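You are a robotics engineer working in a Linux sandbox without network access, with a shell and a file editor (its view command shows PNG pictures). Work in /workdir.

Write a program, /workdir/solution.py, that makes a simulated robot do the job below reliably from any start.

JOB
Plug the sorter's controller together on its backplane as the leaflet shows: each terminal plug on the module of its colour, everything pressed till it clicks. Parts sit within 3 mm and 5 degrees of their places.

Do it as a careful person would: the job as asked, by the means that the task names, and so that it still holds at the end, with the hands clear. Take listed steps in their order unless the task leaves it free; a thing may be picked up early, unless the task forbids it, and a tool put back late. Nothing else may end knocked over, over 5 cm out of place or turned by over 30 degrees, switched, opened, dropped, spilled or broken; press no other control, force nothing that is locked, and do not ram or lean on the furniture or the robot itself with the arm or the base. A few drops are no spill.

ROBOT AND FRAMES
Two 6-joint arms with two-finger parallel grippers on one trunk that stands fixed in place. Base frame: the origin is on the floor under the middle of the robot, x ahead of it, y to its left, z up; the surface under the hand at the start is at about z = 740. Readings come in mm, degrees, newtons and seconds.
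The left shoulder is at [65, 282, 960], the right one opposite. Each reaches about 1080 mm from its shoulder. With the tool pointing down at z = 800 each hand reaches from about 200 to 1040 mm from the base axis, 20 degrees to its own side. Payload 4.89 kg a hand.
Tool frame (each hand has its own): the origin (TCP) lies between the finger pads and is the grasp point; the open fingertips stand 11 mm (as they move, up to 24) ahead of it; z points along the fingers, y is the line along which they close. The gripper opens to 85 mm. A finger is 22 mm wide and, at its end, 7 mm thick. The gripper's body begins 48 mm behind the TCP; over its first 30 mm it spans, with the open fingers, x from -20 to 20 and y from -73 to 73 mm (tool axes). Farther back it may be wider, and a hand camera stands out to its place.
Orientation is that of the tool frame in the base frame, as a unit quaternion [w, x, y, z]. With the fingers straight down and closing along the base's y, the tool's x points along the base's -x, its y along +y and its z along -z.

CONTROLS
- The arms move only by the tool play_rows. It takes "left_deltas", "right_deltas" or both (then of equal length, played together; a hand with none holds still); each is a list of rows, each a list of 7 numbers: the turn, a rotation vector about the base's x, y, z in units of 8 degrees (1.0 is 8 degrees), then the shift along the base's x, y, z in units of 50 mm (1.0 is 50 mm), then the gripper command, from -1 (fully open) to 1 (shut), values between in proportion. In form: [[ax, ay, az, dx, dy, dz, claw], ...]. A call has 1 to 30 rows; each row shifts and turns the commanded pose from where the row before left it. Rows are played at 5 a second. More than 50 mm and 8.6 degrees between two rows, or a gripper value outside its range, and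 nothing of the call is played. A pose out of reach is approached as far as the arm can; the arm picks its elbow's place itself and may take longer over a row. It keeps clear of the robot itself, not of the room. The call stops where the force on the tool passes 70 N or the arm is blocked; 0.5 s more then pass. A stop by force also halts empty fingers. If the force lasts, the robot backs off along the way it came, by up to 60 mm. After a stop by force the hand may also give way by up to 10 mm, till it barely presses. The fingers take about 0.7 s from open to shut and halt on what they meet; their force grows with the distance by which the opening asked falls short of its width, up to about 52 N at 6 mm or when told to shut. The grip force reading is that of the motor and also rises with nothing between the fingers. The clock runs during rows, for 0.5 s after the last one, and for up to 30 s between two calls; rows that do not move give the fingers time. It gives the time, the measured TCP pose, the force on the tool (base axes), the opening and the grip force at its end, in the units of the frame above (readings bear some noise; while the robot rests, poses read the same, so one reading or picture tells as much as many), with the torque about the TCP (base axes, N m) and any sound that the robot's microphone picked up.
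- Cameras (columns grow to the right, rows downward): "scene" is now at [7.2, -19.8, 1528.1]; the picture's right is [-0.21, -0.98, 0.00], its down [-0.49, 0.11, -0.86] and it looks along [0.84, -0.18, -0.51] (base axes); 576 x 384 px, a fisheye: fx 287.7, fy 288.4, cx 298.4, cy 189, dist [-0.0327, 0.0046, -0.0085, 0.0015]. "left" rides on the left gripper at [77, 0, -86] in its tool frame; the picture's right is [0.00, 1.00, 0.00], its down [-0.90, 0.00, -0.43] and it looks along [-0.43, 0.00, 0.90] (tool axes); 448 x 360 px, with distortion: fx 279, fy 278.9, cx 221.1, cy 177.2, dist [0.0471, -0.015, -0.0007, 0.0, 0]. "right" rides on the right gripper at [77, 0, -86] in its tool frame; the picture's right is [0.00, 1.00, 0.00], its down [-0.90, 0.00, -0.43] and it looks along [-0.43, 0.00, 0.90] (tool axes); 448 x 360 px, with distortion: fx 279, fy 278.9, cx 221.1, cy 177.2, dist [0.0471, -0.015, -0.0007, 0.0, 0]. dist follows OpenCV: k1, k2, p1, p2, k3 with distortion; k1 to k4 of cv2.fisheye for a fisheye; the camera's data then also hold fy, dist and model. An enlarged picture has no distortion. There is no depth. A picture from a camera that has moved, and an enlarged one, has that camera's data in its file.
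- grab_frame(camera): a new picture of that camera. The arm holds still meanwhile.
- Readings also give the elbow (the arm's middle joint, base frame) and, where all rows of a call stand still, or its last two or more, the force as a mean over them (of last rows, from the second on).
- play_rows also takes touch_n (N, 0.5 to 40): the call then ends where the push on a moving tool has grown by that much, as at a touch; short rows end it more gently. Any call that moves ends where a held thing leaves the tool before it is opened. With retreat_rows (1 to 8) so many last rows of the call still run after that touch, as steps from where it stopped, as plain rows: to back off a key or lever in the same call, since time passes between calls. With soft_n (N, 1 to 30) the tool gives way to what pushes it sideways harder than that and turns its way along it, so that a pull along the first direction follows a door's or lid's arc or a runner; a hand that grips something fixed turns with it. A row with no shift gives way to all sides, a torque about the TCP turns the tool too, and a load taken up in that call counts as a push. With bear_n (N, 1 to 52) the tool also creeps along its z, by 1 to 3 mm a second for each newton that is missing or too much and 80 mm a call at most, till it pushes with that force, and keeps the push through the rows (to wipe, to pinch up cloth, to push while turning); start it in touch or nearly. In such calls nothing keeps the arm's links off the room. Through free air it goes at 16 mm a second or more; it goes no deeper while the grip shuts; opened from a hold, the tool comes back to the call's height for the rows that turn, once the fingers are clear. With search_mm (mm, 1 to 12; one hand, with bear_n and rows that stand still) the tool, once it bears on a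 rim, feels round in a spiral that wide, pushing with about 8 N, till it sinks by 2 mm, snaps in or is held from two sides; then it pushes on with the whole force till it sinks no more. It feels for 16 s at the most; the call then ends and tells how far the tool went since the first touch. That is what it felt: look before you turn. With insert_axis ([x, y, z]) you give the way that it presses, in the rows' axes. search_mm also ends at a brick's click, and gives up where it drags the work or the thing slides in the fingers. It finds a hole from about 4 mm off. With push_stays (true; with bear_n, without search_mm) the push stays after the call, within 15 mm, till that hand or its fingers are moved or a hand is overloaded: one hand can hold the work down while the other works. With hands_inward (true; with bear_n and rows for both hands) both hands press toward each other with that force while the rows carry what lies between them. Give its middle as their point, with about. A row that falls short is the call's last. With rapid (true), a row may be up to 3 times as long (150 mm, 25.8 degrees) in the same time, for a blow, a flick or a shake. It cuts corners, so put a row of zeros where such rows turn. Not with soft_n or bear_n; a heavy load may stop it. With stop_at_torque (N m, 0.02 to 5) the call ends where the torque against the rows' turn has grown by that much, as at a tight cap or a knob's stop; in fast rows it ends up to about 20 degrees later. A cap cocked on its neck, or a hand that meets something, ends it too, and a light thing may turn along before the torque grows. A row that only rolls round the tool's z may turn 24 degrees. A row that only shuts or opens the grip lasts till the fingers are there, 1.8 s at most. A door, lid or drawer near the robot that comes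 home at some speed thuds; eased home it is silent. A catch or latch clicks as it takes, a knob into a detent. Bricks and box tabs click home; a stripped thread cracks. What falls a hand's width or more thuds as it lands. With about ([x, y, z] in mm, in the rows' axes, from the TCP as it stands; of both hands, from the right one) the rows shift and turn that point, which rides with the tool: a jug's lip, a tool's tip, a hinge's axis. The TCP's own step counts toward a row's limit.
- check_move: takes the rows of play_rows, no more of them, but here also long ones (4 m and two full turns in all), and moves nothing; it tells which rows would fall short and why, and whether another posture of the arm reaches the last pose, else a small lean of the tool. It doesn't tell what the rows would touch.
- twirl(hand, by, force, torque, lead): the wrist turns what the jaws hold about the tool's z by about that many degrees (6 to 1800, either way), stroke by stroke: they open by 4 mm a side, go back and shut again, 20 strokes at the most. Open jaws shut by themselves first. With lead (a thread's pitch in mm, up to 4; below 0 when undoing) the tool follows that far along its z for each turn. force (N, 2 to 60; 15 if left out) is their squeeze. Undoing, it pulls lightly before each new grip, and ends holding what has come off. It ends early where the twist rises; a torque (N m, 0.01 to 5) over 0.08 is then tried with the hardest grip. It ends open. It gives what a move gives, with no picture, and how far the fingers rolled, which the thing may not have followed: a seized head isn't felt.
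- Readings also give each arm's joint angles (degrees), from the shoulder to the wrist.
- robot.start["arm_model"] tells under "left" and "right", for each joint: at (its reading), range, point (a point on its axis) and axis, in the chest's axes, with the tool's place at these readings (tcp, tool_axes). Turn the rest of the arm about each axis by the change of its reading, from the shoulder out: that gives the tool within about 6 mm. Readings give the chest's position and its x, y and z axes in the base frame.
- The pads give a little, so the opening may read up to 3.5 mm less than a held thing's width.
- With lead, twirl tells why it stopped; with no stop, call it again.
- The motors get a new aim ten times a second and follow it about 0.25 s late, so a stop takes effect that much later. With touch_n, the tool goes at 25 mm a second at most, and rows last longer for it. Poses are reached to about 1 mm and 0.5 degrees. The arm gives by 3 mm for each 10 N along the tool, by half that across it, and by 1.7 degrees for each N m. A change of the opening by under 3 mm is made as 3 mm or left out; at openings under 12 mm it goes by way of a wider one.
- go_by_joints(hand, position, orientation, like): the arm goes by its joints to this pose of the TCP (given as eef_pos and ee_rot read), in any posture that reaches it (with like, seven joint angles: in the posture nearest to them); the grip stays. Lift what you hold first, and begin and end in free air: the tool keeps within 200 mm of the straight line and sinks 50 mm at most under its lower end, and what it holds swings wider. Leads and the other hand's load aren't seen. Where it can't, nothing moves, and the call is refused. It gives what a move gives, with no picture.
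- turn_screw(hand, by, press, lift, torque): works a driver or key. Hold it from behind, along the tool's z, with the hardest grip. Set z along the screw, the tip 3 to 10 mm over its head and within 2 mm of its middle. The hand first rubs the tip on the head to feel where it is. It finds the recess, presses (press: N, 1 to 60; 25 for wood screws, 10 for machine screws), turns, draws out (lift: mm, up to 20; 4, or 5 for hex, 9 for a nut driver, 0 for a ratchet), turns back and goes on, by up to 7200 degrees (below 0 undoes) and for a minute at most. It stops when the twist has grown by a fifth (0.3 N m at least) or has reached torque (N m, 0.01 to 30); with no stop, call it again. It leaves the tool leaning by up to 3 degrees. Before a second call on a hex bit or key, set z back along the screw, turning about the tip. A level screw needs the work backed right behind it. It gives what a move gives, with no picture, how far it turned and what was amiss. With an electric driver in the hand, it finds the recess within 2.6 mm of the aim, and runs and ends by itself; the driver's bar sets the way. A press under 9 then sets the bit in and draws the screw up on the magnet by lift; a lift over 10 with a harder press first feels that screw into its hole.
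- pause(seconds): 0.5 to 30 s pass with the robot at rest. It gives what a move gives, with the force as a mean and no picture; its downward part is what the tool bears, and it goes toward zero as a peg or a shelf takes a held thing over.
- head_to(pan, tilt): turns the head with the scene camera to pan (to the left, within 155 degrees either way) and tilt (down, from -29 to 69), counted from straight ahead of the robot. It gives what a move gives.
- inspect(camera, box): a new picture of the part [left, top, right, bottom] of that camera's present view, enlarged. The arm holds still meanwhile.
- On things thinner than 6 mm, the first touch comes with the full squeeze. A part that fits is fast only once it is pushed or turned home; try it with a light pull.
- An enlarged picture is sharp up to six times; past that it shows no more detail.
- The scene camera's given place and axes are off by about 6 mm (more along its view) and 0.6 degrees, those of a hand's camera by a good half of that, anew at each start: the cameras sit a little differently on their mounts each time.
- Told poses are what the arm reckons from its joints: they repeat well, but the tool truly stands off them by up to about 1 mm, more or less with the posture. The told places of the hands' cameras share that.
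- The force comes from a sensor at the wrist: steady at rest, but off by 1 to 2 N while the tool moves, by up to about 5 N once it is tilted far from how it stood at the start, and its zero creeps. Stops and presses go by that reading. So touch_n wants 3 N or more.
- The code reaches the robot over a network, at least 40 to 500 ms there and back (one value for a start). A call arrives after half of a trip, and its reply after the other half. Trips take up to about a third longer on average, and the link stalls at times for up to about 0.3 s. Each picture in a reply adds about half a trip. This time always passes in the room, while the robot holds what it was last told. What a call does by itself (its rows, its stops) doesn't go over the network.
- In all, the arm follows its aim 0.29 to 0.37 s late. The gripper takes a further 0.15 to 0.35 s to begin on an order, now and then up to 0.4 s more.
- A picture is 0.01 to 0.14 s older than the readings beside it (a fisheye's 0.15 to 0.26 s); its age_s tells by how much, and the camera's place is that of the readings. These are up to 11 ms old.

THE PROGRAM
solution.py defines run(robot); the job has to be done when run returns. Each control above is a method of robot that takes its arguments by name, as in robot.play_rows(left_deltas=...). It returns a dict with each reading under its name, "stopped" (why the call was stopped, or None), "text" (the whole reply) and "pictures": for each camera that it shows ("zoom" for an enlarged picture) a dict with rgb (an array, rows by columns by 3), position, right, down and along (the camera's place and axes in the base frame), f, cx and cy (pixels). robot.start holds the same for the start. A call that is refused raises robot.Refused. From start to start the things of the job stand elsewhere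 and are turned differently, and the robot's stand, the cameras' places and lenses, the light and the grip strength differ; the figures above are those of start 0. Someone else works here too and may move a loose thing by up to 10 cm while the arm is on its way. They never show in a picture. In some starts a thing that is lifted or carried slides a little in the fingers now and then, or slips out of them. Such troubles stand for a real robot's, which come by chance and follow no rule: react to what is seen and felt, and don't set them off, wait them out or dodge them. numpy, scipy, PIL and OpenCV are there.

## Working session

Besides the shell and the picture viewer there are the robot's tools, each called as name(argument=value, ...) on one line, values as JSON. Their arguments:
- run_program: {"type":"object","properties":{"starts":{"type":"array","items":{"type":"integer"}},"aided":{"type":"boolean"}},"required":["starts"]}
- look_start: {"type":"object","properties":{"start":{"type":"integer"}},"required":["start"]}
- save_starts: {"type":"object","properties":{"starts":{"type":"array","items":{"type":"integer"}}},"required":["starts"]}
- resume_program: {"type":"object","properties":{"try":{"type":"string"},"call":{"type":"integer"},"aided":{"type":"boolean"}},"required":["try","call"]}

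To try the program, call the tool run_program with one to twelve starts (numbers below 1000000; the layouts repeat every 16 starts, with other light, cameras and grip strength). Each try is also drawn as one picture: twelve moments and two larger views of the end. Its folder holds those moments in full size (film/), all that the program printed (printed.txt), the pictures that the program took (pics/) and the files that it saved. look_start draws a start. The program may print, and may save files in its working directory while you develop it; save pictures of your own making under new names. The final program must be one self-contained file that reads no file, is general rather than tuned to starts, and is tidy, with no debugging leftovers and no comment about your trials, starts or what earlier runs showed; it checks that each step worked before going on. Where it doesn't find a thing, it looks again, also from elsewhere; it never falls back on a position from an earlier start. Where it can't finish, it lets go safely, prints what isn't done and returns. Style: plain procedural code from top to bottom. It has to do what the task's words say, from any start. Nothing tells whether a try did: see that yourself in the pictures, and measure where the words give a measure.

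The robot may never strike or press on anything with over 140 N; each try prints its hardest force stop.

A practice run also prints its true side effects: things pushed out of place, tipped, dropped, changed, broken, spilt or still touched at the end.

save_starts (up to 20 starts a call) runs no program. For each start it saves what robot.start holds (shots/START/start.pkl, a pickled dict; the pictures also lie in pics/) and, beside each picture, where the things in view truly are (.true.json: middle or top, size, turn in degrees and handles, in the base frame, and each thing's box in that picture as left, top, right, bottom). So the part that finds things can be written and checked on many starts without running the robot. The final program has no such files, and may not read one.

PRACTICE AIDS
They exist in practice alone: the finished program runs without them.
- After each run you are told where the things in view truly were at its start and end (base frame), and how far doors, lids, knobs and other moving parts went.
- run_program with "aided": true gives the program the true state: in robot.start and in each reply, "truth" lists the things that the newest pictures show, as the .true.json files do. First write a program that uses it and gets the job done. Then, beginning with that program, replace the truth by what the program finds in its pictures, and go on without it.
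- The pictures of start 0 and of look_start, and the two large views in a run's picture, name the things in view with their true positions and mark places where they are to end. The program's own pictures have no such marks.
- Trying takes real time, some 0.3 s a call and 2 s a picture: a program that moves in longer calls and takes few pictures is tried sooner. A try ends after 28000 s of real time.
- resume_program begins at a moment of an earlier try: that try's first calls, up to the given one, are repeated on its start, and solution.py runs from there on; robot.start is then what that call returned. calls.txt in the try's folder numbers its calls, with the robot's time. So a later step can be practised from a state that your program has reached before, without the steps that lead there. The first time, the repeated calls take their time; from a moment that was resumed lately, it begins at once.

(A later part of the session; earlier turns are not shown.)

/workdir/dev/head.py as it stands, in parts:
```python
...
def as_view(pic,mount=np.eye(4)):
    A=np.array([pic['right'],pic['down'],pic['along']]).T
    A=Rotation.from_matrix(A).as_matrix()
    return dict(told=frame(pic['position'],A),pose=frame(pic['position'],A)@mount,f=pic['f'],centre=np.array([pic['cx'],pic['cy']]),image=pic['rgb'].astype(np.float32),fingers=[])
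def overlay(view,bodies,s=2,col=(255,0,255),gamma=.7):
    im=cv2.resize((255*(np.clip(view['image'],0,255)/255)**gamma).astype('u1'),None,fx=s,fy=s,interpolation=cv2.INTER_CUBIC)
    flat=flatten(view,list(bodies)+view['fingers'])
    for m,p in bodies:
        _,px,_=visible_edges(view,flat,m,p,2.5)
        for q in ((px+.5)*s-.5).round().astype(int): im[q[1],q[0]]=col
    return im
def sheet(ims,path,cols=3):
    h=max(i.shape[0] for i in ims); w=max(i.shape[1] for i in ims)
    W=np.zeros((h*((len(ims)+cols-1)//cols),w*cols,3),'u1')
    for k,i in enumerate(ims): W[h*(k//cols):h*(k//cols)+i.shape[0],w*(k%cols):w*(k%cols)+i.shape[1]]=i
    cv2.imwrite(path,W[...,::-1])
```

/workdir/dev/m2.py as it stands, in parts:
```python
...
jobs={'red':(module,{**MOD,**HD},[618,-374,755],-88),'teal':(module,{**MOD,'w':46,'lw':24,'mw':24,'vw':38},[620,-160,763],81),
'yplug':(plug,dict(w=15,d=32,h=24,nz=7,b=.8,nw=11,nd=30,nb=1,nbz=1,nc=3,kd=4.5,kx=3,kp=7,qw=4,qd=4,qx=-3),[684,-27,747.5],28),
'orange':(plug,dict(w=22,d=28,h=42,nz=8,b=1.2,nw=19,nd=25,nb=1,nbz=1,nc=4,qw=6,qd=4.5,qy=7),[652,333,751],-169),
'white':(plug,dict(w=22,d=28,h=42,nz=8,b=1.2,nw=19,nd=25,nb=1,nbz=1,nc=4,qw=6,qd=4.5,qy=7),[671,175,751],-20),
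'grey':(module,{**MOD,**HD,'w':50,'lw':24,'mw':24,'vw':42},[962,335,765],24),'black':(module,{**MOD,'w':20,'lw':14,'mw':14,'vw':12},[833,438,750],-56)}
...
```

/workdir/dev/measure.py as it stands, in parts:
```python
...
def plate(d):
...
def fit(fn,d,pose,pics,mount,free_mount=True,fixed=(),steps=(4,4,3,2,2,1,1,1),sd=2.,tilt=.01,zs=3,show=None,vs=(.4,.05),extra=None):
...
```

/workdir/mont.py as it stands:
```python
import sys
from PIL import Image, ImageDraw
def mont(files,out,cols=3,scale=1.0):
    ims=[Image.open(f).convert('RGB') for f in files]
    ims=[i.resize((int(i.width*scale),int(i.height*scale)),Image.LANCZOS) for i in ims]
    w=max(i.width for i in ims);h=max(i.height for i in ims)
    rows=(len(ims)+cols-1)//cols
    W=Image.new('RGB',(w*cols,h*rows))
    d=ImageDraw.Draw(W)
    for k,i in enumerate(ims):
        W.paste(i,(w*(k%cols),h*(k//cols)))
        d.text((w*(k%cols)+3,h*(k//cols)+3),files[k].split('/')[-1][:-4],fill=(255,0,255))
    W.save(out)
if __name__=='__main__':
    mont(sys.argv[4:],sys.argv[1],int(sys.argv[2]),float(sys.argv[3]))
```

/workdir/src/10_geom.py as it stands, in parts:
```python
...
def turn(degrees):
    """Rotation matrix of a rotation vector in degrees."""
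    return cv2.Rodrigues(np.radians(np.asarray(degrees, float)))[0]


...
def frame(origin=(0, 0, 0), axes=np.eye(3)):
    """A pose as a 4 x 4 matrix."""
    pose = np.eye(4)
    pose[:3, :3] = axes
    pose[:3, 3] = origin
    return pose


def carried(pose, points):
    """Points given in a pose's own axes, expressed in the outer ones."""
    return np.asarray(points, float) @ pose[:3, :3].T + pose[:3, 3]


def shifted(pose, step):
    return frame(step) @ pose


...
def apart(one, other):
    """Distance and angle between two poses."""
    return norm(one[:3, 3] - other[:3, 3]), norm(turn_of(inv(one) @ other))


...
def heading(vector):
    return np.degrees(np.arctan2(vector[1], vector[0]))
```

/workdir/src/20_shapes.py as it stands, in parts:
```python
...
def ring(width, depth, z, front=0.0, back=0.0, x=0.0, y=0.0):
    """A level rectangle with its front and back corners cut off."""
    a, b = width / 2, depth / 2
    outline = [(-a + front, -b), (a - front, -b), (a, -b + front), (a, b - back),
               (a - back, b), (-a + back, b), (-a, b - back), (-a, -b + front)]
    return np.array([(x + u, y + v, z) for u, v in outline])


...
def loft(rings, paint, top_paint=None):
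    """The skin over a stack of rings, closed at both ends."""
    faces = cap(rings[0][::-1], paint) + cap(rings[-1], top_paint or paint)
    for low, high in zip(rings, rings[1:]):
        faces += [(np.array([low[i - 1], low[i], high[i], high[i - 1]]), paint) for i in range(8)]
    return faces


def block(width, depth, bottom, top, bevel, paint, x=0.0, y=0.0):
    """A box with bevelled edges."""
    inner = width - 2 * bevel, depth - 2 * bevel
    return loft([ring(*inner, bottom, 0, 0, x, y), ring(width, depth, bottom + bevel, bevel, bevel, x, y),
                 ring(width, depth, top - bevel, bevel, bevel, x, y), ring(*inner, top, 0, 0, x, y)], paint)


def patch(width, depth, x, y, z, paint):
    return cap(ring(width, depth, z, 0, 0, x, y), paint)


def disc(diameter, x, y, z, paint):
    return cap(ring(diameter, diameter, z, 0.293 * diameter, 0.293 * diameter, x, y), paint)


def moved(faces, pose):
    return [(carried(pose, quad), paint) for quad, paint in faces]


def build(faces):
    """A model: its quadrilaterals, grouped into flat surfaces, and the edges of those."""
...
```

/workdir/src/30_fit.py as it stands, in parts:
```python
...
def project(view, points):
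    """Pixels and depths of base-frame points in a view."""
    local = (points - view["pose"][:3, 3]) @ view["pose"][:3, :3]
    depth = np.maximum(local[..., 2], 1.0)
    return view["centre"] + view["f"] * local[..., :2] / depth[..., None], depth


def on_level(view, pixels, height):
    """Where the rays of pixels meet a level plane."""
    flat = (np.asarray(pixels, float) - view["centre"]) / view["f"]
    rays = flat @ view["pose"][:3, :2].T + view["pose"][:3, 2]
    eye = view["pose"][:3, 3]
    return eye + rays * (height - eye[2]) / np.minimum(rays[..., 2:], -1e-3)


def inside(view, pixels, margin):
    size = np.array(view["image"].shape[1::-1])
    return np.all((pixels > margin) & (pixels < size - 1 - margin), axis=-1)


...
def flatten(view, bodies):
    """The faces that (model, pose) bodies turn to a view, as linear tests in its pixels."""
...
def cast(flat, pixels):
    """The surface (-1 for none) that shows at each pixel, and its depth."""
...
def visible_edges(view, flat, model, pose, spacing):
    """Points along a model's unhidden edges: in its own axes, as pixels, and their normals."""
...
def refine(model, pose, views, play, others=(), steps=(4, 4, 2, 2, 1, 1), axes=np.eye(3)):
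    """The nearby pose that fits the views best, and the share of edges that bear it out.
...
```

View /workdir/pics/m1.png

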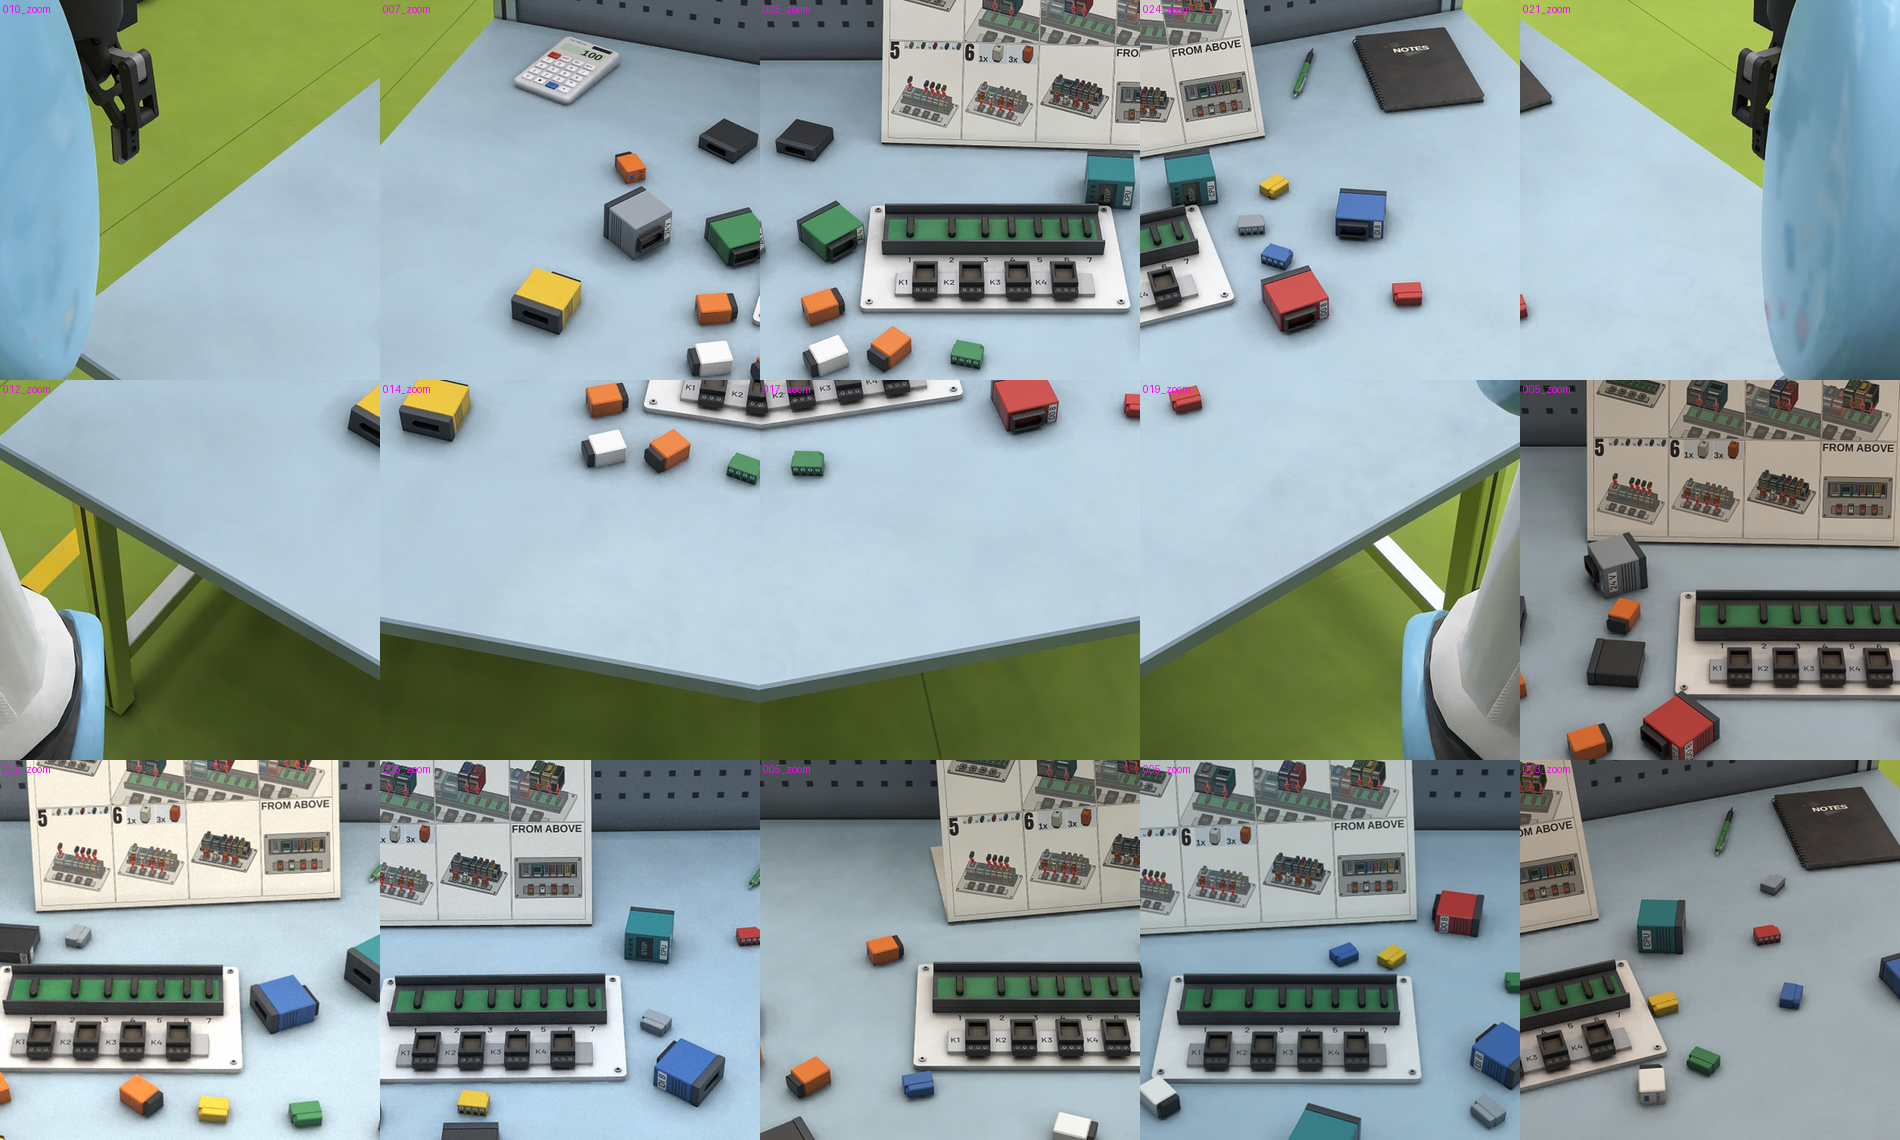

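```bash
cd /workdir; cat > dev/truth.py <<'EOF'
def truth(s):
    d={}
    for c in ['scene','left','right']:
        for t in json.load(open(f'/workdir/shots/{s%16}/pics/000_{c}.true.json'))['things']: d[(t['name'],tuple(t['centre']))]=t
    out=[t for t in d.values() if t['name']!='leaflet']
    if s%16==2: out.append(dict(name='red terminal plug',centre=[831,-527,747],yaw=-69,tilt=90,size=[15,32,24]))
    if s%16==3: out.append(dict(name='red terminal plug',centre=[963,-335,747],yaw=-80,tilt=90,size=[15,32,24]))
    return out
EOF
cat > dev/m3.py <<'EOF'
exec(open('/workdir/dev/m2.py').read().split("if __name__")[0]); exec(open('/workdir/dev/truth.py').read())
st={}
for s in (4,5,7,8,10,14):
    LL=pickle.load(open(f'/workdir/runs/007_start{s}/log.pkl','rb'))
    for t in truth(s):
        for e in LL[:9]:
            v=as_view(e['pic']); c=np.array(t['centre'],float); px,_=project(v,c)
            if not inside(v,px,60): continue
            u,w=px.astype(int); T=np.median(v['image'][w-58:w+58,u-58:u+58].reshape(-1,3),0)
            r=int(t['size'][1]*.6)+8
            P=cv2.blur(v['image'],(3,3))[w-r:w+r,u-r:u+r].reshape(-1,3)/T*[165,190,212]
            P=P[norm(P-[165,190,212],axis=1)>35]
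            dens=(norm(P[::7,None]-P[None,::3],axis=2)<8).sum(1)
            st.setdefault(t['name'],[]).append(P[::7][dens.argmax()].round().astype(int)); break
    print(s,T)
for k,v in st.items(): print(k,' '.join(','.join(map(str,a)) for a in v[:7]))
fn,d,c,yaw=jobs['yplug']; d.update(nw=13,nz=7.5,kp=7.6,nc=3.6,kx=3.2,qx=-3.4,qw=4.4,qd=4.4)
R=turn(Z*yaw)@turn(Y*-90)
fit(fn,d,frame(c-R@[0,0,12],R),[e['pic'] for e in L if e['tag']=='yplug'],[-1.2,-1.1,3,0,-.2,.1],fixed=('d',),steps=(6,4,4,3,3,2,2,2,1,1,1,1))
P=dict(pz=9, pw=297, pd=173.74, px=0, py=-36.82, rw=222, rd=32.79, rz=12.9, rx=0, ry=-86.5, cw=259.8, wi=29.44, wo=35.00, wz1=23.2, wz=29.8, wt=3.08, gz=18.06, gw=248, gd=38.08, b0=-97.8, b1=-48.2, b2=-8.6, b3=23, b4=54.6, b5=86.2, b6=112.8, bw=9.05, bd=29.99, bc=2.99, by=0.00, bz=25.9, bb=1.30, sx=0, sp=52.00, sy=-86.02, sw=27.64, sd=51.60, sz=22.9, sb=0.68, tw=27.13, td=34.27, tz=29.8, hw=19.37, hd=25.36, hb=1.25, hbz=1.24, hc=4.12, hz=23.05, kd=4.35, kx=8.00, ky=22.01, kz=23.55)
for s,(x,y,a) in ((4,(1153,-32,-91)),(5,(1185,21,-85))):
    LL=pickle.load(open(f'/workdir/runs/007_start{s}/log.pkl','rb'))
    v=as_view(LL[9]['pic']); im=v['image']; g=((im[...,1]>im[...,0]*1.3)&(im[...,1]>im[...,2]*1.15)).astype('u1')
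    pts=on_level(v,np.argwhere(g)[:,::-1],758); pts=pts[(abs(pts[:,0]-np.median(pts[:,0]))<30)&(abs(pts[:,1]-np.median(pts[:,1]))<150)]
    c=[np.median(pts[:,0]),np.percentile(pts[:,1],.5)+124,740]; M=build(plate(P))
    sc=[refine(M,frame(c,turn(Z*a)),[v],[10,10,2,.1,.1,5],steps=(4,4,3,2,2,1)) for a in (-94,-90,-86)]
    p,q=max(sc,key=lambda t:t[1]); print(q,p[:3,3])
    fit(plate,P,p,[e['pic'] for e in LL[9:]],np.zeros(6),steps=(6,5,4,3,3,2,2,2,1,1,1,1),fixed=('sp','by','gz'))
EOF
python3 dev/m3.py
```

```text
4 [133. 140. 144.]
5 [192.5 203.  206. ]
7 [175. 189. 203.]
8 [163. 191. 214.]
10 [149. 157. 163.]
14 [143. 170. 189.]
grey power module 83,94,108 70,82,95 198,215,233 180,221,252 42,52,61 71,84,97
teal processor module 83,180,196 87,65,78 76,99,110 74,168,185 62,77,89 81,58,69
blue input module 99,148,210 128,181,215 104,154,210 320,299,238 52,70,87 325,303,230
red output module 205,186,204 203,156,160 218,187,204 194,180,191 204,98,99 204,74,74
green analogue module 161,111,188 92,177,122 139,186,181 84,165,114 108,187,161 186,121,211
yellow safety module 238,198,75 241,216,198 236,207,164 248,211,109 232,196,75 231,192,68
black bus end module 108,118,125 69,73,77 57,63,68 71,95,118 152,168,179 51,59,67
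grey terminal plug 155,165,181 71,83,95 148,165,182 154,164,178 149,163,177 71,88,107
blue terminal plug 75,111,177 71,112,184 84,132,203 72,111,177 80,115,181 70,114,188
red terminal plug 183,71,70 181,80,81 178,81,84 193,69,69 180,89,90 177,73,79
green terminal plug 76,136,95 77,139,98 80,137,103 75,139,98 77,137,99 72,138,106
yellow terminal plug 220,187,69 213,188,75 223,190,72 253,225,101 236,205,72 233,195,68
orange relay 232,131,71 284,184,93 237,130,67 208,142,77 222,131,67 218,136,72 224,139,80
white timer relay 255,263,271 213,220,231 244,249,260 239,244,244 245,250,257 246,242,247
rms 0.18 good 0.9400567492075015
mount [-1.13 -1.18  3.31 -0.01 -0.26  0.12] middle [683.77 -27.17 747.5 ] origin [694.46 -21.54 747.5 ] ch [-0.14 -0.18  0.    0.    0.   -0.22]
off rms [0.04 0.08 0.11 0.01 0.   0.  ]
w=15.20, d=32.00, h=24.01, nz=7.48, b=0.82, nw=13.21, nd=30.03, nb=1.05, nbz=1.00, nc=3.53, kd=4.76, kx=3.13, kp=7.59, qw=4.43, qd=4.40, qx=-3.46
0.7691974668106957 [899.90079292 -99.95153734 739.3397809 ]
rms 0.33 good 0.7959239121712676
mount [ 0.24 -3.1  -5.26  0.25  0.18  0.41] middle [ 857.62 -101.38  755.36] origin [ 892.92 -101.25  740.55] ch [-6.98 -1.3   1.21 -0.   -0.   -0.25]
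off rms [0.1  0.1  0.12 0.01 0.01 0.01]
pz=8.72, pw=296.89, pd=172.74, px=0.21, py=-35.24, rw=222.18, rd=33.07, rz=13.13, rx=-0.36, ry=-87.02, cw=259.09, wi=29.43, wo=34.91, wz1=21.31, wz=29.63, wt=3.09, gz=18.06, gw=247.80, gd=38.09, b0=-97.89, b1=-48.34, b2=-8.86, b3=22.70, b4=54.27, b5=85.95, b6=112.80, bw=9.11, bd=29.98, bc=2.95, by=0.00, bz=25.75, bb=1.32, sx=-0.27, sp=52.00, sy=-85.89, sw=27.60, sd=51.41, sz=22.59, sb=0.36, tw=27.14, td=34.13, tz=29.68, hw=19.35, hd=25.28, hb=1.24, hbz=1.24, hc=4.00, hz=22.92, kd=4.76, kx=7.99, ky=22.01, kz=23.24
0.799662204343509 [893.65767151  98.47923168 738.69972694]
rms 0.36 good 0.8101583818737134
mount [ 1.14 -1.25  0.67 -0.07  0.31  0.25] middle [856.89  99.08 754.04] origin [892.08 100.33 739.09] ch [-1.57  1.85  0.39  0.   -0.   -0.06]
off rms [0.05 0.08 0.06 0.01 0.   0.  ]
pz=9.12, pw=297.56, pd=173.18, px=1.31, py=-35.16, rw=222.64, rd=33.47, rz=13.71, rx=1.29, ry=-86.63, cw=260.00, wi=29.40, wo=34.88, wz1=23.29, wz=29.69, wt=2.96, gz=18.06, gw=247.64, gd=38.32, b0=-97.85, b1=-48.51, b2=-8.90, b3=22.68, b4=54.25, b5=85.63, b6=112.29, bw=9.89, bd=29.67, bc=3.28, by=0.00, bz=24.62, bb=0.56, sx=-0.16, sp=52.00, sy=-85.99, sw=28.07, sd=51.54, sz=22.47, sb=0.48, tw=26.88, td=34.47, tz=29.91, hw=19.06, hd=25.35, hb=0.81, hbz=1.45, hc=4.39, hz=23.32, kd=4.82, kx=7.94, ky=21.93, kz=23.36
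```

```bash
cd /workdir; cat > src/00_head.py <<'EOF'
"""Plugs the sorter's controller together on its backplane, in the leaflet's order.

The head camera finds the backplane and the loose parts; the hand cameras are calibrated
on the backplane and measure each part before it is taken. A part that lies on its side is
stood up on the bench, taken again from above, set on its place and pressed till it clicks.

Lengths are in mm, angles in degrees, poses are 4 x 4 matrices in the base frame. The own axes
of the backplane and of every part, as fitted: x along the row of modules, y to the back, z up.
"""
from functools import lru_cache
from itertools import product

import cv2
import numpy as np
from numpy.lib.stride_tricks import sliding_window_view
from numpy.linalg import inv, norm
from scipy import ndimage
from scipy.optimize import least_squares
from scipy.spatial.transform import Rotation

# What the leaflet shows: modules (colour, width, place along the row), plugs, relays.
MODULES = [("grey", 50, -97.8), ("teal", 46, -48.2), ("blue", 30, -8.6), ("red", 30, 23.0),
           ("green", 30, 54.6), ("yellow", 30, 86.2), ("black", 20, 112.8)]
PLUGS = ["grey", "blue", "red", "green", "yellow"]
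RELAYS = [("orange", -78), ("white", -26), ("orange", 26), ("orange", 78)]

BOARD_LEVEL = 18.0              # modules sit this far above the bench
SOCKET_ROW, SOCKET_LEVEL = -86.0, 22.8
HEADER_SEAT = (0.0, 6.8, 57.8)  # where a plug's nose ends up, in its module's axes
ENGAGEMENT = 7.5                # how far every part slides onto its connector

BENCH_COLOUR = np.array([165, 190, 212], np.float32)
HUES = {"teal": 187, "blue": 219, "red": 357, "green": 142, "yellow": 49, "orange": 22}

SIDE = {"left": 1, "right": -1}
FULL_OPENING = 85.0


class Trouble(Exception):
    """A step did not work."""


EOF
cat > src/25_models.py <<'EOF'
def module_model(width, with_header):
    front, back = frame(axes=turn(90 * X)), frame(axes=turn(180 * Z) @ turn(90 * X))
    label = min(24, max(14, width - 8))
    faces = block(width, 58, 0, 8.8, 0, "dark") + block(width, 58, 8.8, 57.8, 1.2, "body")
    faces += cap(ring(11, 32, -0.05, 3.5)[::-1], "hole")
    faces += patch(label, 9, 0, -21.5, 58, "bright") + moved(patch(label, 11, 0, 45.7, 29.2, "bright"), front)
    for row, side in product(range(5), (front, back)):
        faces += moved(patch(width - 8, 1.3, 0, 16.3 + 4 * row, 29.2, "vent"), side)
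    if with_header:
        y = HEADER_SEAT[1]
        faces += loft([ring(18.5, 36, 57.8, y=y), ring(18.5, 36, 64.7, y=y), ring(15.6, 32.7, 64.7, 4.2, y=y),
                       ring(13.3, 30.3, 63.5, 3.5, y=y), ring(13.3, 30.3, 57.9, 3.5, y=y)], "dark", "hole")
    return build(faces)


def keyed_foot(width, depth, cut, paint):
    return loft([ring(width - 2.1, depth - 2.1, 0, cut - 0.6), ring(width, depth, 1, cut),
                 ring(width, depth, 7.45, cut)], paint)


def plug_model():
    faces = keyed_foot(13, 30, 3.5, "body") + block(15, 32, 7.45, 24, 0.8, "body")
    for y in (-11.4, -3.8, 3.8, 11.4):
        faces += disc(4.75, 3.15, y, 24.15, "screw") + patch(4.4, 4.4, -3.4, y, 24.1, "dark")
    return build(faces)


def relay_model():
    return build(keyed_foot(19, 25, 4, "dark") + block(22, 28, 7.45, 41.95, 1.4, "body")
                 + block(7, 4.9, 41.95, 42.4, 0, "blue", y=6.6))


def backplane_model():
    faces = loft([ring(297, 173, z, 2.5, 2.5, y=-35.5) for z in (0, 9)], "bright")
    faces += block(222, 33, 9.01, 13, 0, "metal", y=SOCKET_ROW - 0.5)
    faces += block(259.7, 58.8, 9.01, 17.8, 0, "dark") + patch(247.8, 38.1, 0, 0, 18.05, "body")
    wall = loft([ring(259.7, 5.5, 9.01, y=32.2), ring(259.7, 5.5, 23.2, y=32.2), ring(259.7, 3, 29.7, y=33.45)], "dark")
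    faces += wall + moved(wall, frame(axes=turn(180 * Z)))
    for _, _, x in MODULES:
        faces += loft([ring(9.05, 30, 18, 3, x=x), ring(9.05, 30, 24.5, 3, x=x), ring(6.45, 27.4, 25.8, 2.2, x=x)], "dark")
    for _, x in RELAYS:
        socket = block(27.6, 51.5, 13, 22.7, 0.5, "dark")
        socket += loft([ring(27.1, 34.2, 22.7), ring(27.1, 34.2, 29.75), ring(21.85, 27.8, 29.75, 4.8),
                        ring(19.35, 25.3, 28.5, 4.05), ring(19.35, 25.3, 23, 4.05)], "dark", "metal")
        for u, v in product((-8, 0, 8), (-22, 22)):
            socket += disc(4.6, u, v, 23.4, "screw")
        faces += moved(socket, frame((x, SOCKET_ROW, 0)))
    return build(faces)


def fingertip(opening):
    """How far the fingertips stand ahead of the TCP at an opening."""
    return np.sqrt(57 ** 2 - (opening / 2 - 5.3) ** 2) - 32.7


@lru_cache(maxsize=None)
def fingers_model(opening):
    tip, gap = fingertip(opening), opening / 2
    pad = loft([ring(width, 7.5, tip - back, y=gap + 3.75) for width, back in
                ((22, 37.5), (22, 4), (19.6, 1.2), (14, 0))], "dark")
    finger = pad + block(15, 6, tip - 37.5, tip - 7, 0, "dark", y=gap + 10.5)
    finger += block(30, 30, tip - 60, tip - 38.5, 0, "dark", y=gap + 16)
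    return build(finger + moved(finger, frame(axes=turn(180 * Z))))


EOF
cat > src/40_find.py <<'EOF'
# ------------------------------------------------ finding things in pictures

def ramp(value, low, high):
    return np.clip((value - low) / (high - low), 0, 1)


def bench_colour(image):
    """The bench top's colour as this picture shows it."""
    small = cv2.blur(image, (5, 5))[::4, ::4] + 1
    red, green, blue = small.transpose(2, 0, 1)
    plain = cv2.morphologyEx(green, cv2.MORPH_GRADIENT, np.ones((3, 3))) < 9
    likely = (plain & (green > 1.025 * red) & (green < 1.32 * red) & (blue > 0.99 * green)
              & (blue < 1.24 * green) & (green > 90))
    return np.median(small[likely], axis=0) if likely.mean() > 0.04 else BENCH_COLOUR


def bare_bench(view):
    """The pixels that show nothing but the bench top."""
    image = cv2.GaussianBlur(view["image"], (0, 0), 1.5)
    steep = cv2.morphologyEx(image, cv2.MORPH_GRADIENT, np.ones((3, 3))).max(2)
    ratio = np.log((image + 1) / BENCH_COLOUR)
    plain = (steep < 6.5) & (np.ptp(ratio, axis=2) < 0.1) & (ratio.mean(2) > -0.45)
    _, labels, stats, _ = cv2.connectedComponentsWithStats(ndimage.binary_opening(plain, iterations=2).astype(np.uint8))
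    distance = norm(on_level(view, np.array(image.shape[1::-1]) / 2, view["bench"]) - view["pose"][:3, 3])
    return (labels > 0) & (stats[:, 4] > (60 * view["f"] / distance) ** 2)[labels]


def paint_maps(image, colour):
    """For each paint of a thing of that colour, how well every pixel agrees with it."""
    hue, saturation, value = cv2.cvtColor(image / BENCH_COLOUR.max(), cv2.COLOR_RGB2HSV).transpose(2, 0, 1)
    maps = {name: ramp(abs((hue - centre + 180) % 360 - 180), 19, 11)
            * ramp(saturation, *((0.33, 0.43) if name == "blue" else (0.24, 0.36))) * ramp(value, 0.12, 0.24)
            for name, centre in HUES.items()}
    maps["blue"] = maps["blue"] * ramp(saturation * value, 0.12, 0.2)
    pale = ramp(saturation, 0.42, 0.32)
    maps["dark"] = maps["hole"] = maps["black"] = ramp(value, 0.72, 0.5) * ramp(saturation * value, 0.24, 0.15)
    maps["white"] = np.maximum(ramp(saturation, 0.18, 0.11), 0.4 * pale) * ramp(value, 0.45, 0.7)
    maps["grey"] = pale * ramp(value, 0.3, 0.45) * np.clip(ramp(saturation, 0.21, 0.16) + ramp(value, 0.9, 0.7), 0.3, 1)
    maps["bright"] = maps["screw"] = pale * ramp(value, 0.38, 0.58)
    maps["body"] = maps[colour]
    maps["metal"] = maps["vent"] = np.maximum(np.maximum(maps["body"], maps["dark"]), 0.6)
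    maps["around"] = 1 - np.maximum(maps["body"], 0.5 * maps["dark"])
    return maps


def edge_maps(image):
    """For each of eight directions across an edge, how much every pixel's surroundings show one."""
    across, down = (cv2.Sobel(image, cv2.CV_32F, *order) / 8 for order in ((1, 0), (0, 1)))
    xx, xy, yy = ((one * other).sum(2) for one, other in ((across, across), (across, down), (down, down)))
    maps = [np.maximum((xx - yy) * np.cos(twice) + 2 * xy * np.sin(twice), 0) / (xx + yy + 90)
            for twice in np.arange(8) * np.pi / 4]
    return [cv2.GaussianBlur(cv2.dilate(one, np.ones((2, 2))), (0, 0), 0.8) for one in maps]


def cut_out(view, point, span, size):
    """A square view, size pixels wide, of span mm around a point."""
    pixel, depth = project(view, point)
    scale = size * depth / (span * view["f"])
    image = cv2.GaussianBlur(view["image"], (0, 0), max(0.5, 0.45 / scale))
    warp = np.column_stack([np.eye(2) * scale, size / 2 - pixel * scale])
    return {**view, "image": cv2.warpAffine(image, warp, (size, size), borderMode=cv2.BORDER_REPLICATE),
            "f": view["f"] * scale, "centre": (view["centre"] - pixel) * scale + size / 2}


def paints_at(model, surfaces):
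    """The paint that each surface number stands for."""
    names = np.array(model["paint"] + ["hidden", "around"])
    return names[np.minimum(surfaces, len(model["paint"]))]


def slide_search(thing, view, poses, leeway, detail=48):
    """Slides a thing's look in each pose over the view; gives (score, pose), the best first."""
    model = thing["model"]
    diagonal = 2 * norm(model["half"])
    slide = int(leeway * detail / diagonal) + 1
    size = 2 * (slide + detail)
    small = cut_out(view, carried(poses[0], model["middle"]), size * diagonal / detail, size)
    paints = paint_maps(small["image"], thing["colour"])
    names = sorted(paints)
    maps = np.array(edge_maps(small["image"]) + [paints[name] for name in names], np.float32).ravel()
    shifts = np.array(list(product(range(-slide, slide + 1), repeat=2)))
    grid = np.array(list(product(np.linspace(-0.5, 0.5, 17) * detail, repeat=2))) + size / 2

    def mean_over(layers, pixels):
        cells = np.clip(pixels.round().astype(int), slide, size - slide - 1) @ [1, size] + layers * size * size
        return maps[cells[:, None] + shifts @ [1, size]].sum(0) / (len(cells) + 1)

    results = []
    for pose in poses:
        flat = flatten(small, [(model, pose)] + small["fingers"])
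        _, pixels, normals = visible_edges(small, flat, model, pose, detail / 20)
        sides = pixels + np.array([-1, 1])[:, None, None] * normals
        left, right = paints_at(model, cast(flat, sides)[0])
        outline = (left == "around") != (right == "around")
        direction = np.round(np.arctan2(normals[:, 1], normals[:, 0]) * 8 / np.pi).astype(int) % 8
        beyond = pixels + np.where(left == "around", -2.5, 2.5)[:, None] * normals
        inner = paints_at(model, cast(flat, grid)[0])
        covered = (inner != "around") & (inner != "hidden")
        scores = (0.35 * mean_over(direction[outline], pixels[outline])
                  + 0.15 * mean_over(direction[left != right], pixels[left != right])
                  + 0.35 * mean_over(8 + np.searchsorted(names, inner[covered]), grid[covered])
                  + 0.15 * mean_over(8 + names.index("around"), beyond[outline]))
        middle = carried(pose, model["middle"])
        place = on_level(small, project(small, middle)[0] + shifts[scores.argmax()], middle[2])
        results.append((scores.max(), shifted(pose, place - middle)))
    return sorted(results, key=lambda result: -result[0])


def mismatch(thing, pose, close_up, paints, others):
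    """How badly a thing in a pose explains a close-up, summed over its pixels."""
    model, image = thing["model"], close_up["image"]
    pixels = np.dstack(np.meshgrid(*[np.arange(len(image), dtype=float)] * 2))
    surfaces, _ = cast(flatten(close_up, [(model, pose)] + close_up["fingers"] + list(others)), pixels)
    around = (surfaces < 0) | (surfaces >= len(model["paint"]))
    weight = (around * (paints["around"] + 0.02)).astype(np.float32)
    drawn = cv2.GaussianBlur(image * weight[..., None], (0, 0), 3) / (cv2.GaussianBlur(weight, (0, 0), 3) + 1e-6)[..., None]
    agreement = paints["around"].copy()
    for k in np.unique(surfaces[~around]):
        where = surfaces == k
        drawn[where] = np.median(image[where], axis=0)
        agreement[where] = paints[model["paint"][k]][where]
    error = np.sum((drawn - image) ** 2, axis=2)
    return np.sum(error / (error + 500)) + 0.7 * np.sum(1 - agreement)


def resting(model, axes, point, level):
    """The pose of a thing with these axes that rests on a level, its middle over a point."""
    middle = np.array([point[0], point[1], level + abs(axes[2]) @ model["half"]])
    return frame(middle - axes @ model["middle"], axes)


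def look_alikes(thing, pose):
    """The poses in which a part's body fills nearly the same space."""
    turns = [turn(angle * X) for angle in ((0, 90, 180, 270) if thing["sort"] == "module" else (0, 180))]
    pivot = np.array([0, 0, 28.9]) if thing["sort"] == "module" else thing["model"]["middle"]
    return [pose @ frame(pivot, one @ other) @ frame(-pivot) for one in turns for other in (np.eye(3), turn(180 * Z))]


def best_pose(thing, view, guesses, play, others=()):
    """Of the guesses and their look-alikes, the pose that explains the view best, and its quality."""
    model = thing["model"]
    middle, diagonal = carried(guesses[0], model["middle"]), 2 * norm(model["half"])
    wide = max(1.5, diagonal * view["f"] / project(view, middle)[1] / 50)
    close_up = cut_out(view, middle, 1.25 * diagonal, 110)
    paints = paint_maps(close_up["image"], thing["colour"])

    def rated(guess, steps):
        pose, share = refine(model, guess, [view], play, others, steps)
        return mismatch(thing, pose, close_up, paints, others), share, pose

    steps = np.maximum(1, wide * np.array([1, 1, 0.5, 0.25]))
    fits = sorted((rated(guess, steps) for guess in guesses), key=lambda fit: fit[0])
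    fits += [rated(guess, steps[1:]) for guess in look_alikes(thing, fits[0][2])]
    _, share, pose = min(fits, key=lambda fit: fit[0])
    DEBUG['fits']=sorted([(round(f[0]),round(f[1],2),round(apart(f[2],pose)[1])) for f in fits])  #dbg
    DEBUG['sc']=(round(share,2),round(slide_search(thing, view, [pose], 0)[0][0],2))  #dbg
    return pose, min(share + 0.15, slide_search(thing, view, [pose], 0)[0][0])


def find_resting(part, view, point, leeway, others=()):
    """A part that rests on the bench on any of its faces, seen near a point: pose and quality."""
    model, pixel = part["model"], project(view, point)[0]
    poses = []
    for face, yaw in product((-90 * Y, 0 * X, 90 * X, 180 * X), range(0, 360, 15)):
        axes = turn(yaw * Z) @ turn(face)
        spot = on_level(view, pixel, view["bench"] + abs(axes[2]) @ model["half"])
        poses.append(resting(model, axes, spot, view["bench"]))
    guesses = []
    for score, pose in slide_search(part, view, poses, leeway):
        if score > 0.42 and len(guesses) < 4 and all(apart(pose, other)[1] > 20 for other in guesses):
            guesses.append(pose)
    return best_pose(part, view, guesses, (5, 5, 0.4, 0.05, 0.05, 8), others) if guesses else (None, 0.0)


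def outline_mask(view, bodies, margin):
    """The pixels that the bodies cover, and so many more around them."""
    mask = np.zeros(view["image"].shape[:2], np.uint8)
    for model, pose in bodies:
        pixels, depth = project(view, carried(pose, model["quads"].reshape(-1, 3)))
        if depth.min() > 5:
            cv2.fillConvexPoly(mask, cv2.convexHull(pixels.round().astype(np.int32)), 1)
    return cv2.dilate(mask, np.ones((2 * margin + 1,) * 2)) > 0


def colour_spots(part, view, known):
    """Points where a view shows enough of a part's colour that no known body accounts for."""
    half = np.sort(part["model"]["half"])
    level = view["bench"] + half[0]
    size = np.array(view["image"].shape[1::-1])
    scale = view["f"] / project(view, on_level(view, size / 2, level))[1]
    if "bare" not in view:
        view["bare"] = bare_bench(view)
    unexplained = ~view["bare"] & ~outline_mask(view, known + view["fingers"], 3)
    body = paint_maps(cv2.GaussianBlur(view["image"], (0, 0), 1), part["colour"])["body"] * unexplained
    density = cv2.GaussianBlur(body.astype(np.float32), (0, 0), 0.6 * half[1] * scale)
    peaks = np.argwhere((density > 0.3) & (density >= ndimage.maximum_filter(density, int(3 * half[1] * scale))))
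    pixels = [pixel for pixel in peaks[:, ::-1] if inside(view, pixel, 0.9 * half[2] * scale)]
    return [(min(*pixel, *(size - pixel)), on_level(view, pixel, level)) for pixel in pixels]


def within_reach(point, extra=0.0):
    return point[0] > 250 and np.hypot(point[0] - 60, abs(point[1]) - 420) < 1080 + extra


def find_in_views(part, views, known, allowed):
    """All that looks like this part in the views, apart from known bodies: (quality, pose), best first."""
    spots = [(room, point, view) for view in views for room, point in colour_spots(part, view, known)
             if within_reach(point, 60) and allowed(point)]
    tried, found = [], []
    for _, point, view in sorted(spots, key=lambda spot: -spot[0]):
        radius = norm(part["model"]["half"])
        if all(norm(point - other) > 0.8 * radius for other in tried):
            near = [body for body in known if norm(body[1][:3, 3] - point) < norm(body[0]["half"]) + 100]
            pose, quality = find_resting(part, view, point, 0.6 * radius, near)
            DEBUG.setdefault('log',[]).append((point.round(),round(quality,2),DEBUG.get('sc'),DEBUG.get('fits')))  #dbg
            tried.append(point)
            if quality > 0.55:
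                found.append((quality, pose))
    return sorted(found, key=lambda one: -one[0])


EOF
cat > dev/load.py <<'EOF'
import os
os.environ['OMP_NUM_THREADS']=os.environ['OPENBLAS_NUM_THREADS']='1'
DEBUG={}
import glob
exec(open('/workdir/dev/head.py').read()); exec(open('/workdir/dev/truth.py').read())
cv2.setNumThreads(1)
def dbg(*a,**k): pass
for _f in sorted(glob.glob('/workdir/src/*.py')): exec(compile(open(_f).read(),_f,'exec'))
EOF
cat > dev/t1.py <<'EOF'
exec(open('/workdir/dev/load.py').read())
def mk(pic):
    v=as_view(pic); v['image']=v['image']*(BENCH_COLOUR/bench_colour(v['image'])); v['bench']=740.; return v
kinds=[dict(sort='module',colour=c,model=module_model(w,c in PLUGS)) for c,w,_ in MODULES[1:]+MODULES[:1]]+[dict(sort='relay',colour=c,model=relay_model()) for c in ('orange','orange','orange','white')]+[dict(sort='plug',colour=c,model=plug_model()) for c in PLUGS[::-1]]
PL=dict(colour='green',model=backplane_model())
for s in map(int,sys.argv[1:]):
    LL=pickle.load(open(f'/workdir/runs/007_start{s}/log.pkl','rb')); views=[mk(e['pic']) for e in LL[:9]]
    t0=time.time()
    r=slide_search(PL,views[0],[frame((890,0,740),turn(Z*(a-90))) for a in range(-16,17,4)],170,64)
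    P,sh=refine(PL['model'],r[0][1],views[:1],(10,10,8,.5,.5,4),steps=(3,3,2,2,1,1))
    print('start',s,'plate',round(r[0][0],2),round(sh,2),P[:3,3].round(),round(heading(P[:,0]),1),round(time.time()-t0,1))
    known=[(PL['model'],P)]; T=truth(s)
    for k in kinds:
        DEBUG['log']=[]; t0=time.time()
        f=find_in_views(k,views,known,lambda p: not(abs(carried(inv(P),p)[0])<230 and carried(inv(P),p)[1]>185) and abs(carried(inv(P),p)[0])<680 and carried(inv(P),p)[1]>-400)
        if not f: print(k['colour'],k['sort'],'NOT FOUND',[l[:3] for l in DEBUG['log']]); continue
        q,pose=f[0]; known.append((k['model'],pose)); c=carried(pose,k['model']['middle'])
        t=min([t for t in T if t['name'].startswith(k['colour']) and t['name'].endswith(k['sort'])],key=lambda t:norm(c-t['centre']))
        l=max(DEBUG['log'],key=lambda l:l[1]); alt=[x for x in l[3] if x[2]>20][0]
        print(f"{k['colour']:7}{k['sort']:7} q={q:.2f} {l[2][0]:.2f}",(c-t['centre']).round(),'yaw',round((heading(pose[:,2])-t['yaw']+90)%360-90),'up',pose[2,:3].round().astype(int),'margin',alt[0]-l[3][0][0],'others',[float(x[1]) for x in DEBUG['log'] if x is not l and x[1]>0],len(DEBUG['log']),round(time.time()-t0,1))
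    ims=[]
    for i in (1,0,8):
        im=overlay(views[i],known,1); im[views[i]['bare']]//=2; ims.append(im)
    sheet(ims,f'/workdir/pics/s{s}.png')
EOF
python3 dev/t1.py 4 > /tmp/o1 2>&1 & python3 dev/t1.py 5; wait; cat /tmp/o1; python3 mont.py pics/m1.png 1 1 pics/s4.png pics/s5.png
```

```text
start 5 plate 0.85 0.8 [895.  91. 743.] -90.8 0.2
teal   module  q=0.88 0.77 [  3. -11.  -0.] yaw -1 up [1 0 0] margin 79 others [] 1 1.2
blue   module  q=0.88 0.80 [  3. -10.   0.] yaw 0 up [1 0 0] margin 246 others [] 2 0.9
red    module  q=0.89 0.80 [ 1. -9.  0.] yaw 0 up [1 0 0] margin 272 others [] 2 0.8
green  module  q=0.86 0.74 [ 9. -4. -0.] yaw 0 up [1 0 0] margin 291 others [] 2 0.9
yellow module  q=0.90 0.77 [ 5. -7.  0.] yaw -1 up [1 0 0] margin 104 others [0.29] 2 1.1
black  module  q=0.87 0.75 [ 8. -8.  0.] yaw 4 up [1 0 0] margin 106 others [0.64, 0.5199999809265137, 0.35] 4 1.7
grey   module  q=0.79 0.76 [ 8. -6. -0.] yaw 0 up [1 0 0] margin 53 others [0.27] 2 1.1
orange relay   q=0.88 0.78 [ 6. -6.  0.] yaw 178 up [1 0 0] margin 130 others [0.8700000047683716, 0.8799999952316284] 3 1.0
orange relay   q=0.88 0.84 [ 4. -8.  0.] yaw 177 up [1 0 0] margin 68 others [0.8700000047683716] 2 0.8
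orange relay   q=0.87 0.81 [ 7. -7.  0.] yaw 179 up [1 0 0] margin 179 others [] 1 0.6
white  relay   q=0.77 0.80 [ 7. -5.  0.] yaw 179 up [1 0 0] margin 131 others [0.47999998927116394, 0.6399999856948853] 3 1.0
yellow plug    q=0.89 0.74 [  2. -10.   1.] yaw 179 up [1 0 0] margin 127 others [] 1 0.5
green  plug    q=0.85 0.72 [ 2. -9.  1.] yaw 178 up [1 0 0] margin 75 others [] 1 0.5
red    plug    q=0.85 0.86 [  1. -10.   1.] yaw 179 up [1 0 0] margin 167 others [] 1 0.5
blue   plug    q=0.84 0.81 [  2. -12.   1.] yaw 178 up [1 0 0] margin 309 others [] 4 0.8
grey   plug    q=0.65 0.61 [  6. -10.   1.] yaw 178 up [1 0 0] margin 190 others [0.47999998927116394, 0.32, 0.45, 0.4000000059604645, 0.46000000834465027, 0.4699999988079071, 0.46000000834465027, 0.5099999904632568, 0.48, 0.4699999988079071, 0.55, 0.6000000238418579, 0.6499999761581421, 0.36000001430511475] 16 4.5
start 4 plate 0.85 0.83 [ 884. -111.  742.] -90.6 0.2
teal   module  q=0.88 0.80 [-11.  -9.  -0.] yaw -1 up [1 0 0] margin 143 others [] 1 1.2
blue   module  q=0.82 0.76 [-13.  -5.   0.] yaw -1 up [1 0 0] margin 356 others [] 2 0.8
red    module  q=0.83 0.72 [ -3. -11.   0.] yaw 0 up [1 0 0] margin 327 others [] 1 0.7
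green  module  q=0.87 0.89 [ -2. -10.   0.] yaw 0 up [1 0 0] margin 286 others [0.32] 2 1.1
yellow module  q=0.87 0.79 [ -4. -13.   0.] yaw -1 up [1 0 0] margin 233 others [0.25] 2 1.1
black  module  q=0.91 0.79 [ -6. -10.   0.] yaw 3 up [1 0 0] margin 107 others [0.64, 0.5400000214576721] 3 1.4
grey module NOT FOUND [(array([1007., -491.,  765.]), 0.0, (np.float64(0.55), np.float32(0.54))), (array([1060.,  129.,  765.]), np.float64(0.42), (np.float64(0.27), np.float32(0.6))), (array([ 624., -747.,  765.]), np.float32(0.32), (np.float64(0.39), np.float32(0.32))), (array([1173.,  384.,  765.]), np.float64(0.46), (np.float64(0.31), np.float32(0.6))), (array([ 488., -642.,  765.]), np.float64(0.27), (np.float64(0.12), np.float32(0.39))), (array([1153., -471.,  765.]), np.float64(0.38), (np.float64(0.23), np.float32(0.42))), (array([ 697., -218.,  765.]), np.float64(0.35), (np.float64(0.2), np.float32(0.54)))]
orange relay   q=0.89 0.75 [ -3. -12.   0.] yaw 178 up [1 0 0] margin 126 others [0.8600000143051147, 0.8899999856948853] 3 1.1
orange relay   q=0.89 0.86 [ -2. -10.  -0.] yaw 178 up [1 0 0] margin 107 others [0.8600000143051147] 2 0.8
orange relay   q=0.86 0.85 [ -5. -12.   0.] yaw 178 up [1 0 0] margin 49 others [] 1 0.6
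white  relay   q=0.72 0.57 [-15.  -5.  -0.] yaw -3 up [-1  0  0] margin 16 others [0.46000000834465027, 0.5899999737739563, 0.46, 0.55] 5 1.5
yellow plug    q=0.76 0.61 [-9. -8.  1.] yaw 190 up [1 0 0] margin 93 others [] 1 0.5
green  plug    q=0.85 0.82 [-9. -7.  1.] yaw 180 up [1 0 0] margin 123 others [0.44] 2 0.8
red    plug    q=0.84 0.90 [-11.  -8.   1.] yaw 177 up [1 0 0] margin 147 others [] 1 0.5
blue   plug    q=0.86 0.75 [-10.  -7.   1.] yaw 179 up [1 0 0] margin 234 others [0.5899999737739563, 0.47999998927116394] 6 1.3
grey   plug    q=0.69 0.86 [-12. -10.   0.] yaw 179 up [1 0 0] margin 101 others [0.49, 0.33000001311302185, 0.4399999976158142, 0.44999998807907104, 0.38, 0.47, 0.4300000071525574, 0.41999998688697815, 0.6399999856948853, 0.49000000953674316, 0.53, 0.54, 0.4000000059604645, 0.41999998688697815, 0.5, 0.47999998927116394, 0.43] 20 5.1
```

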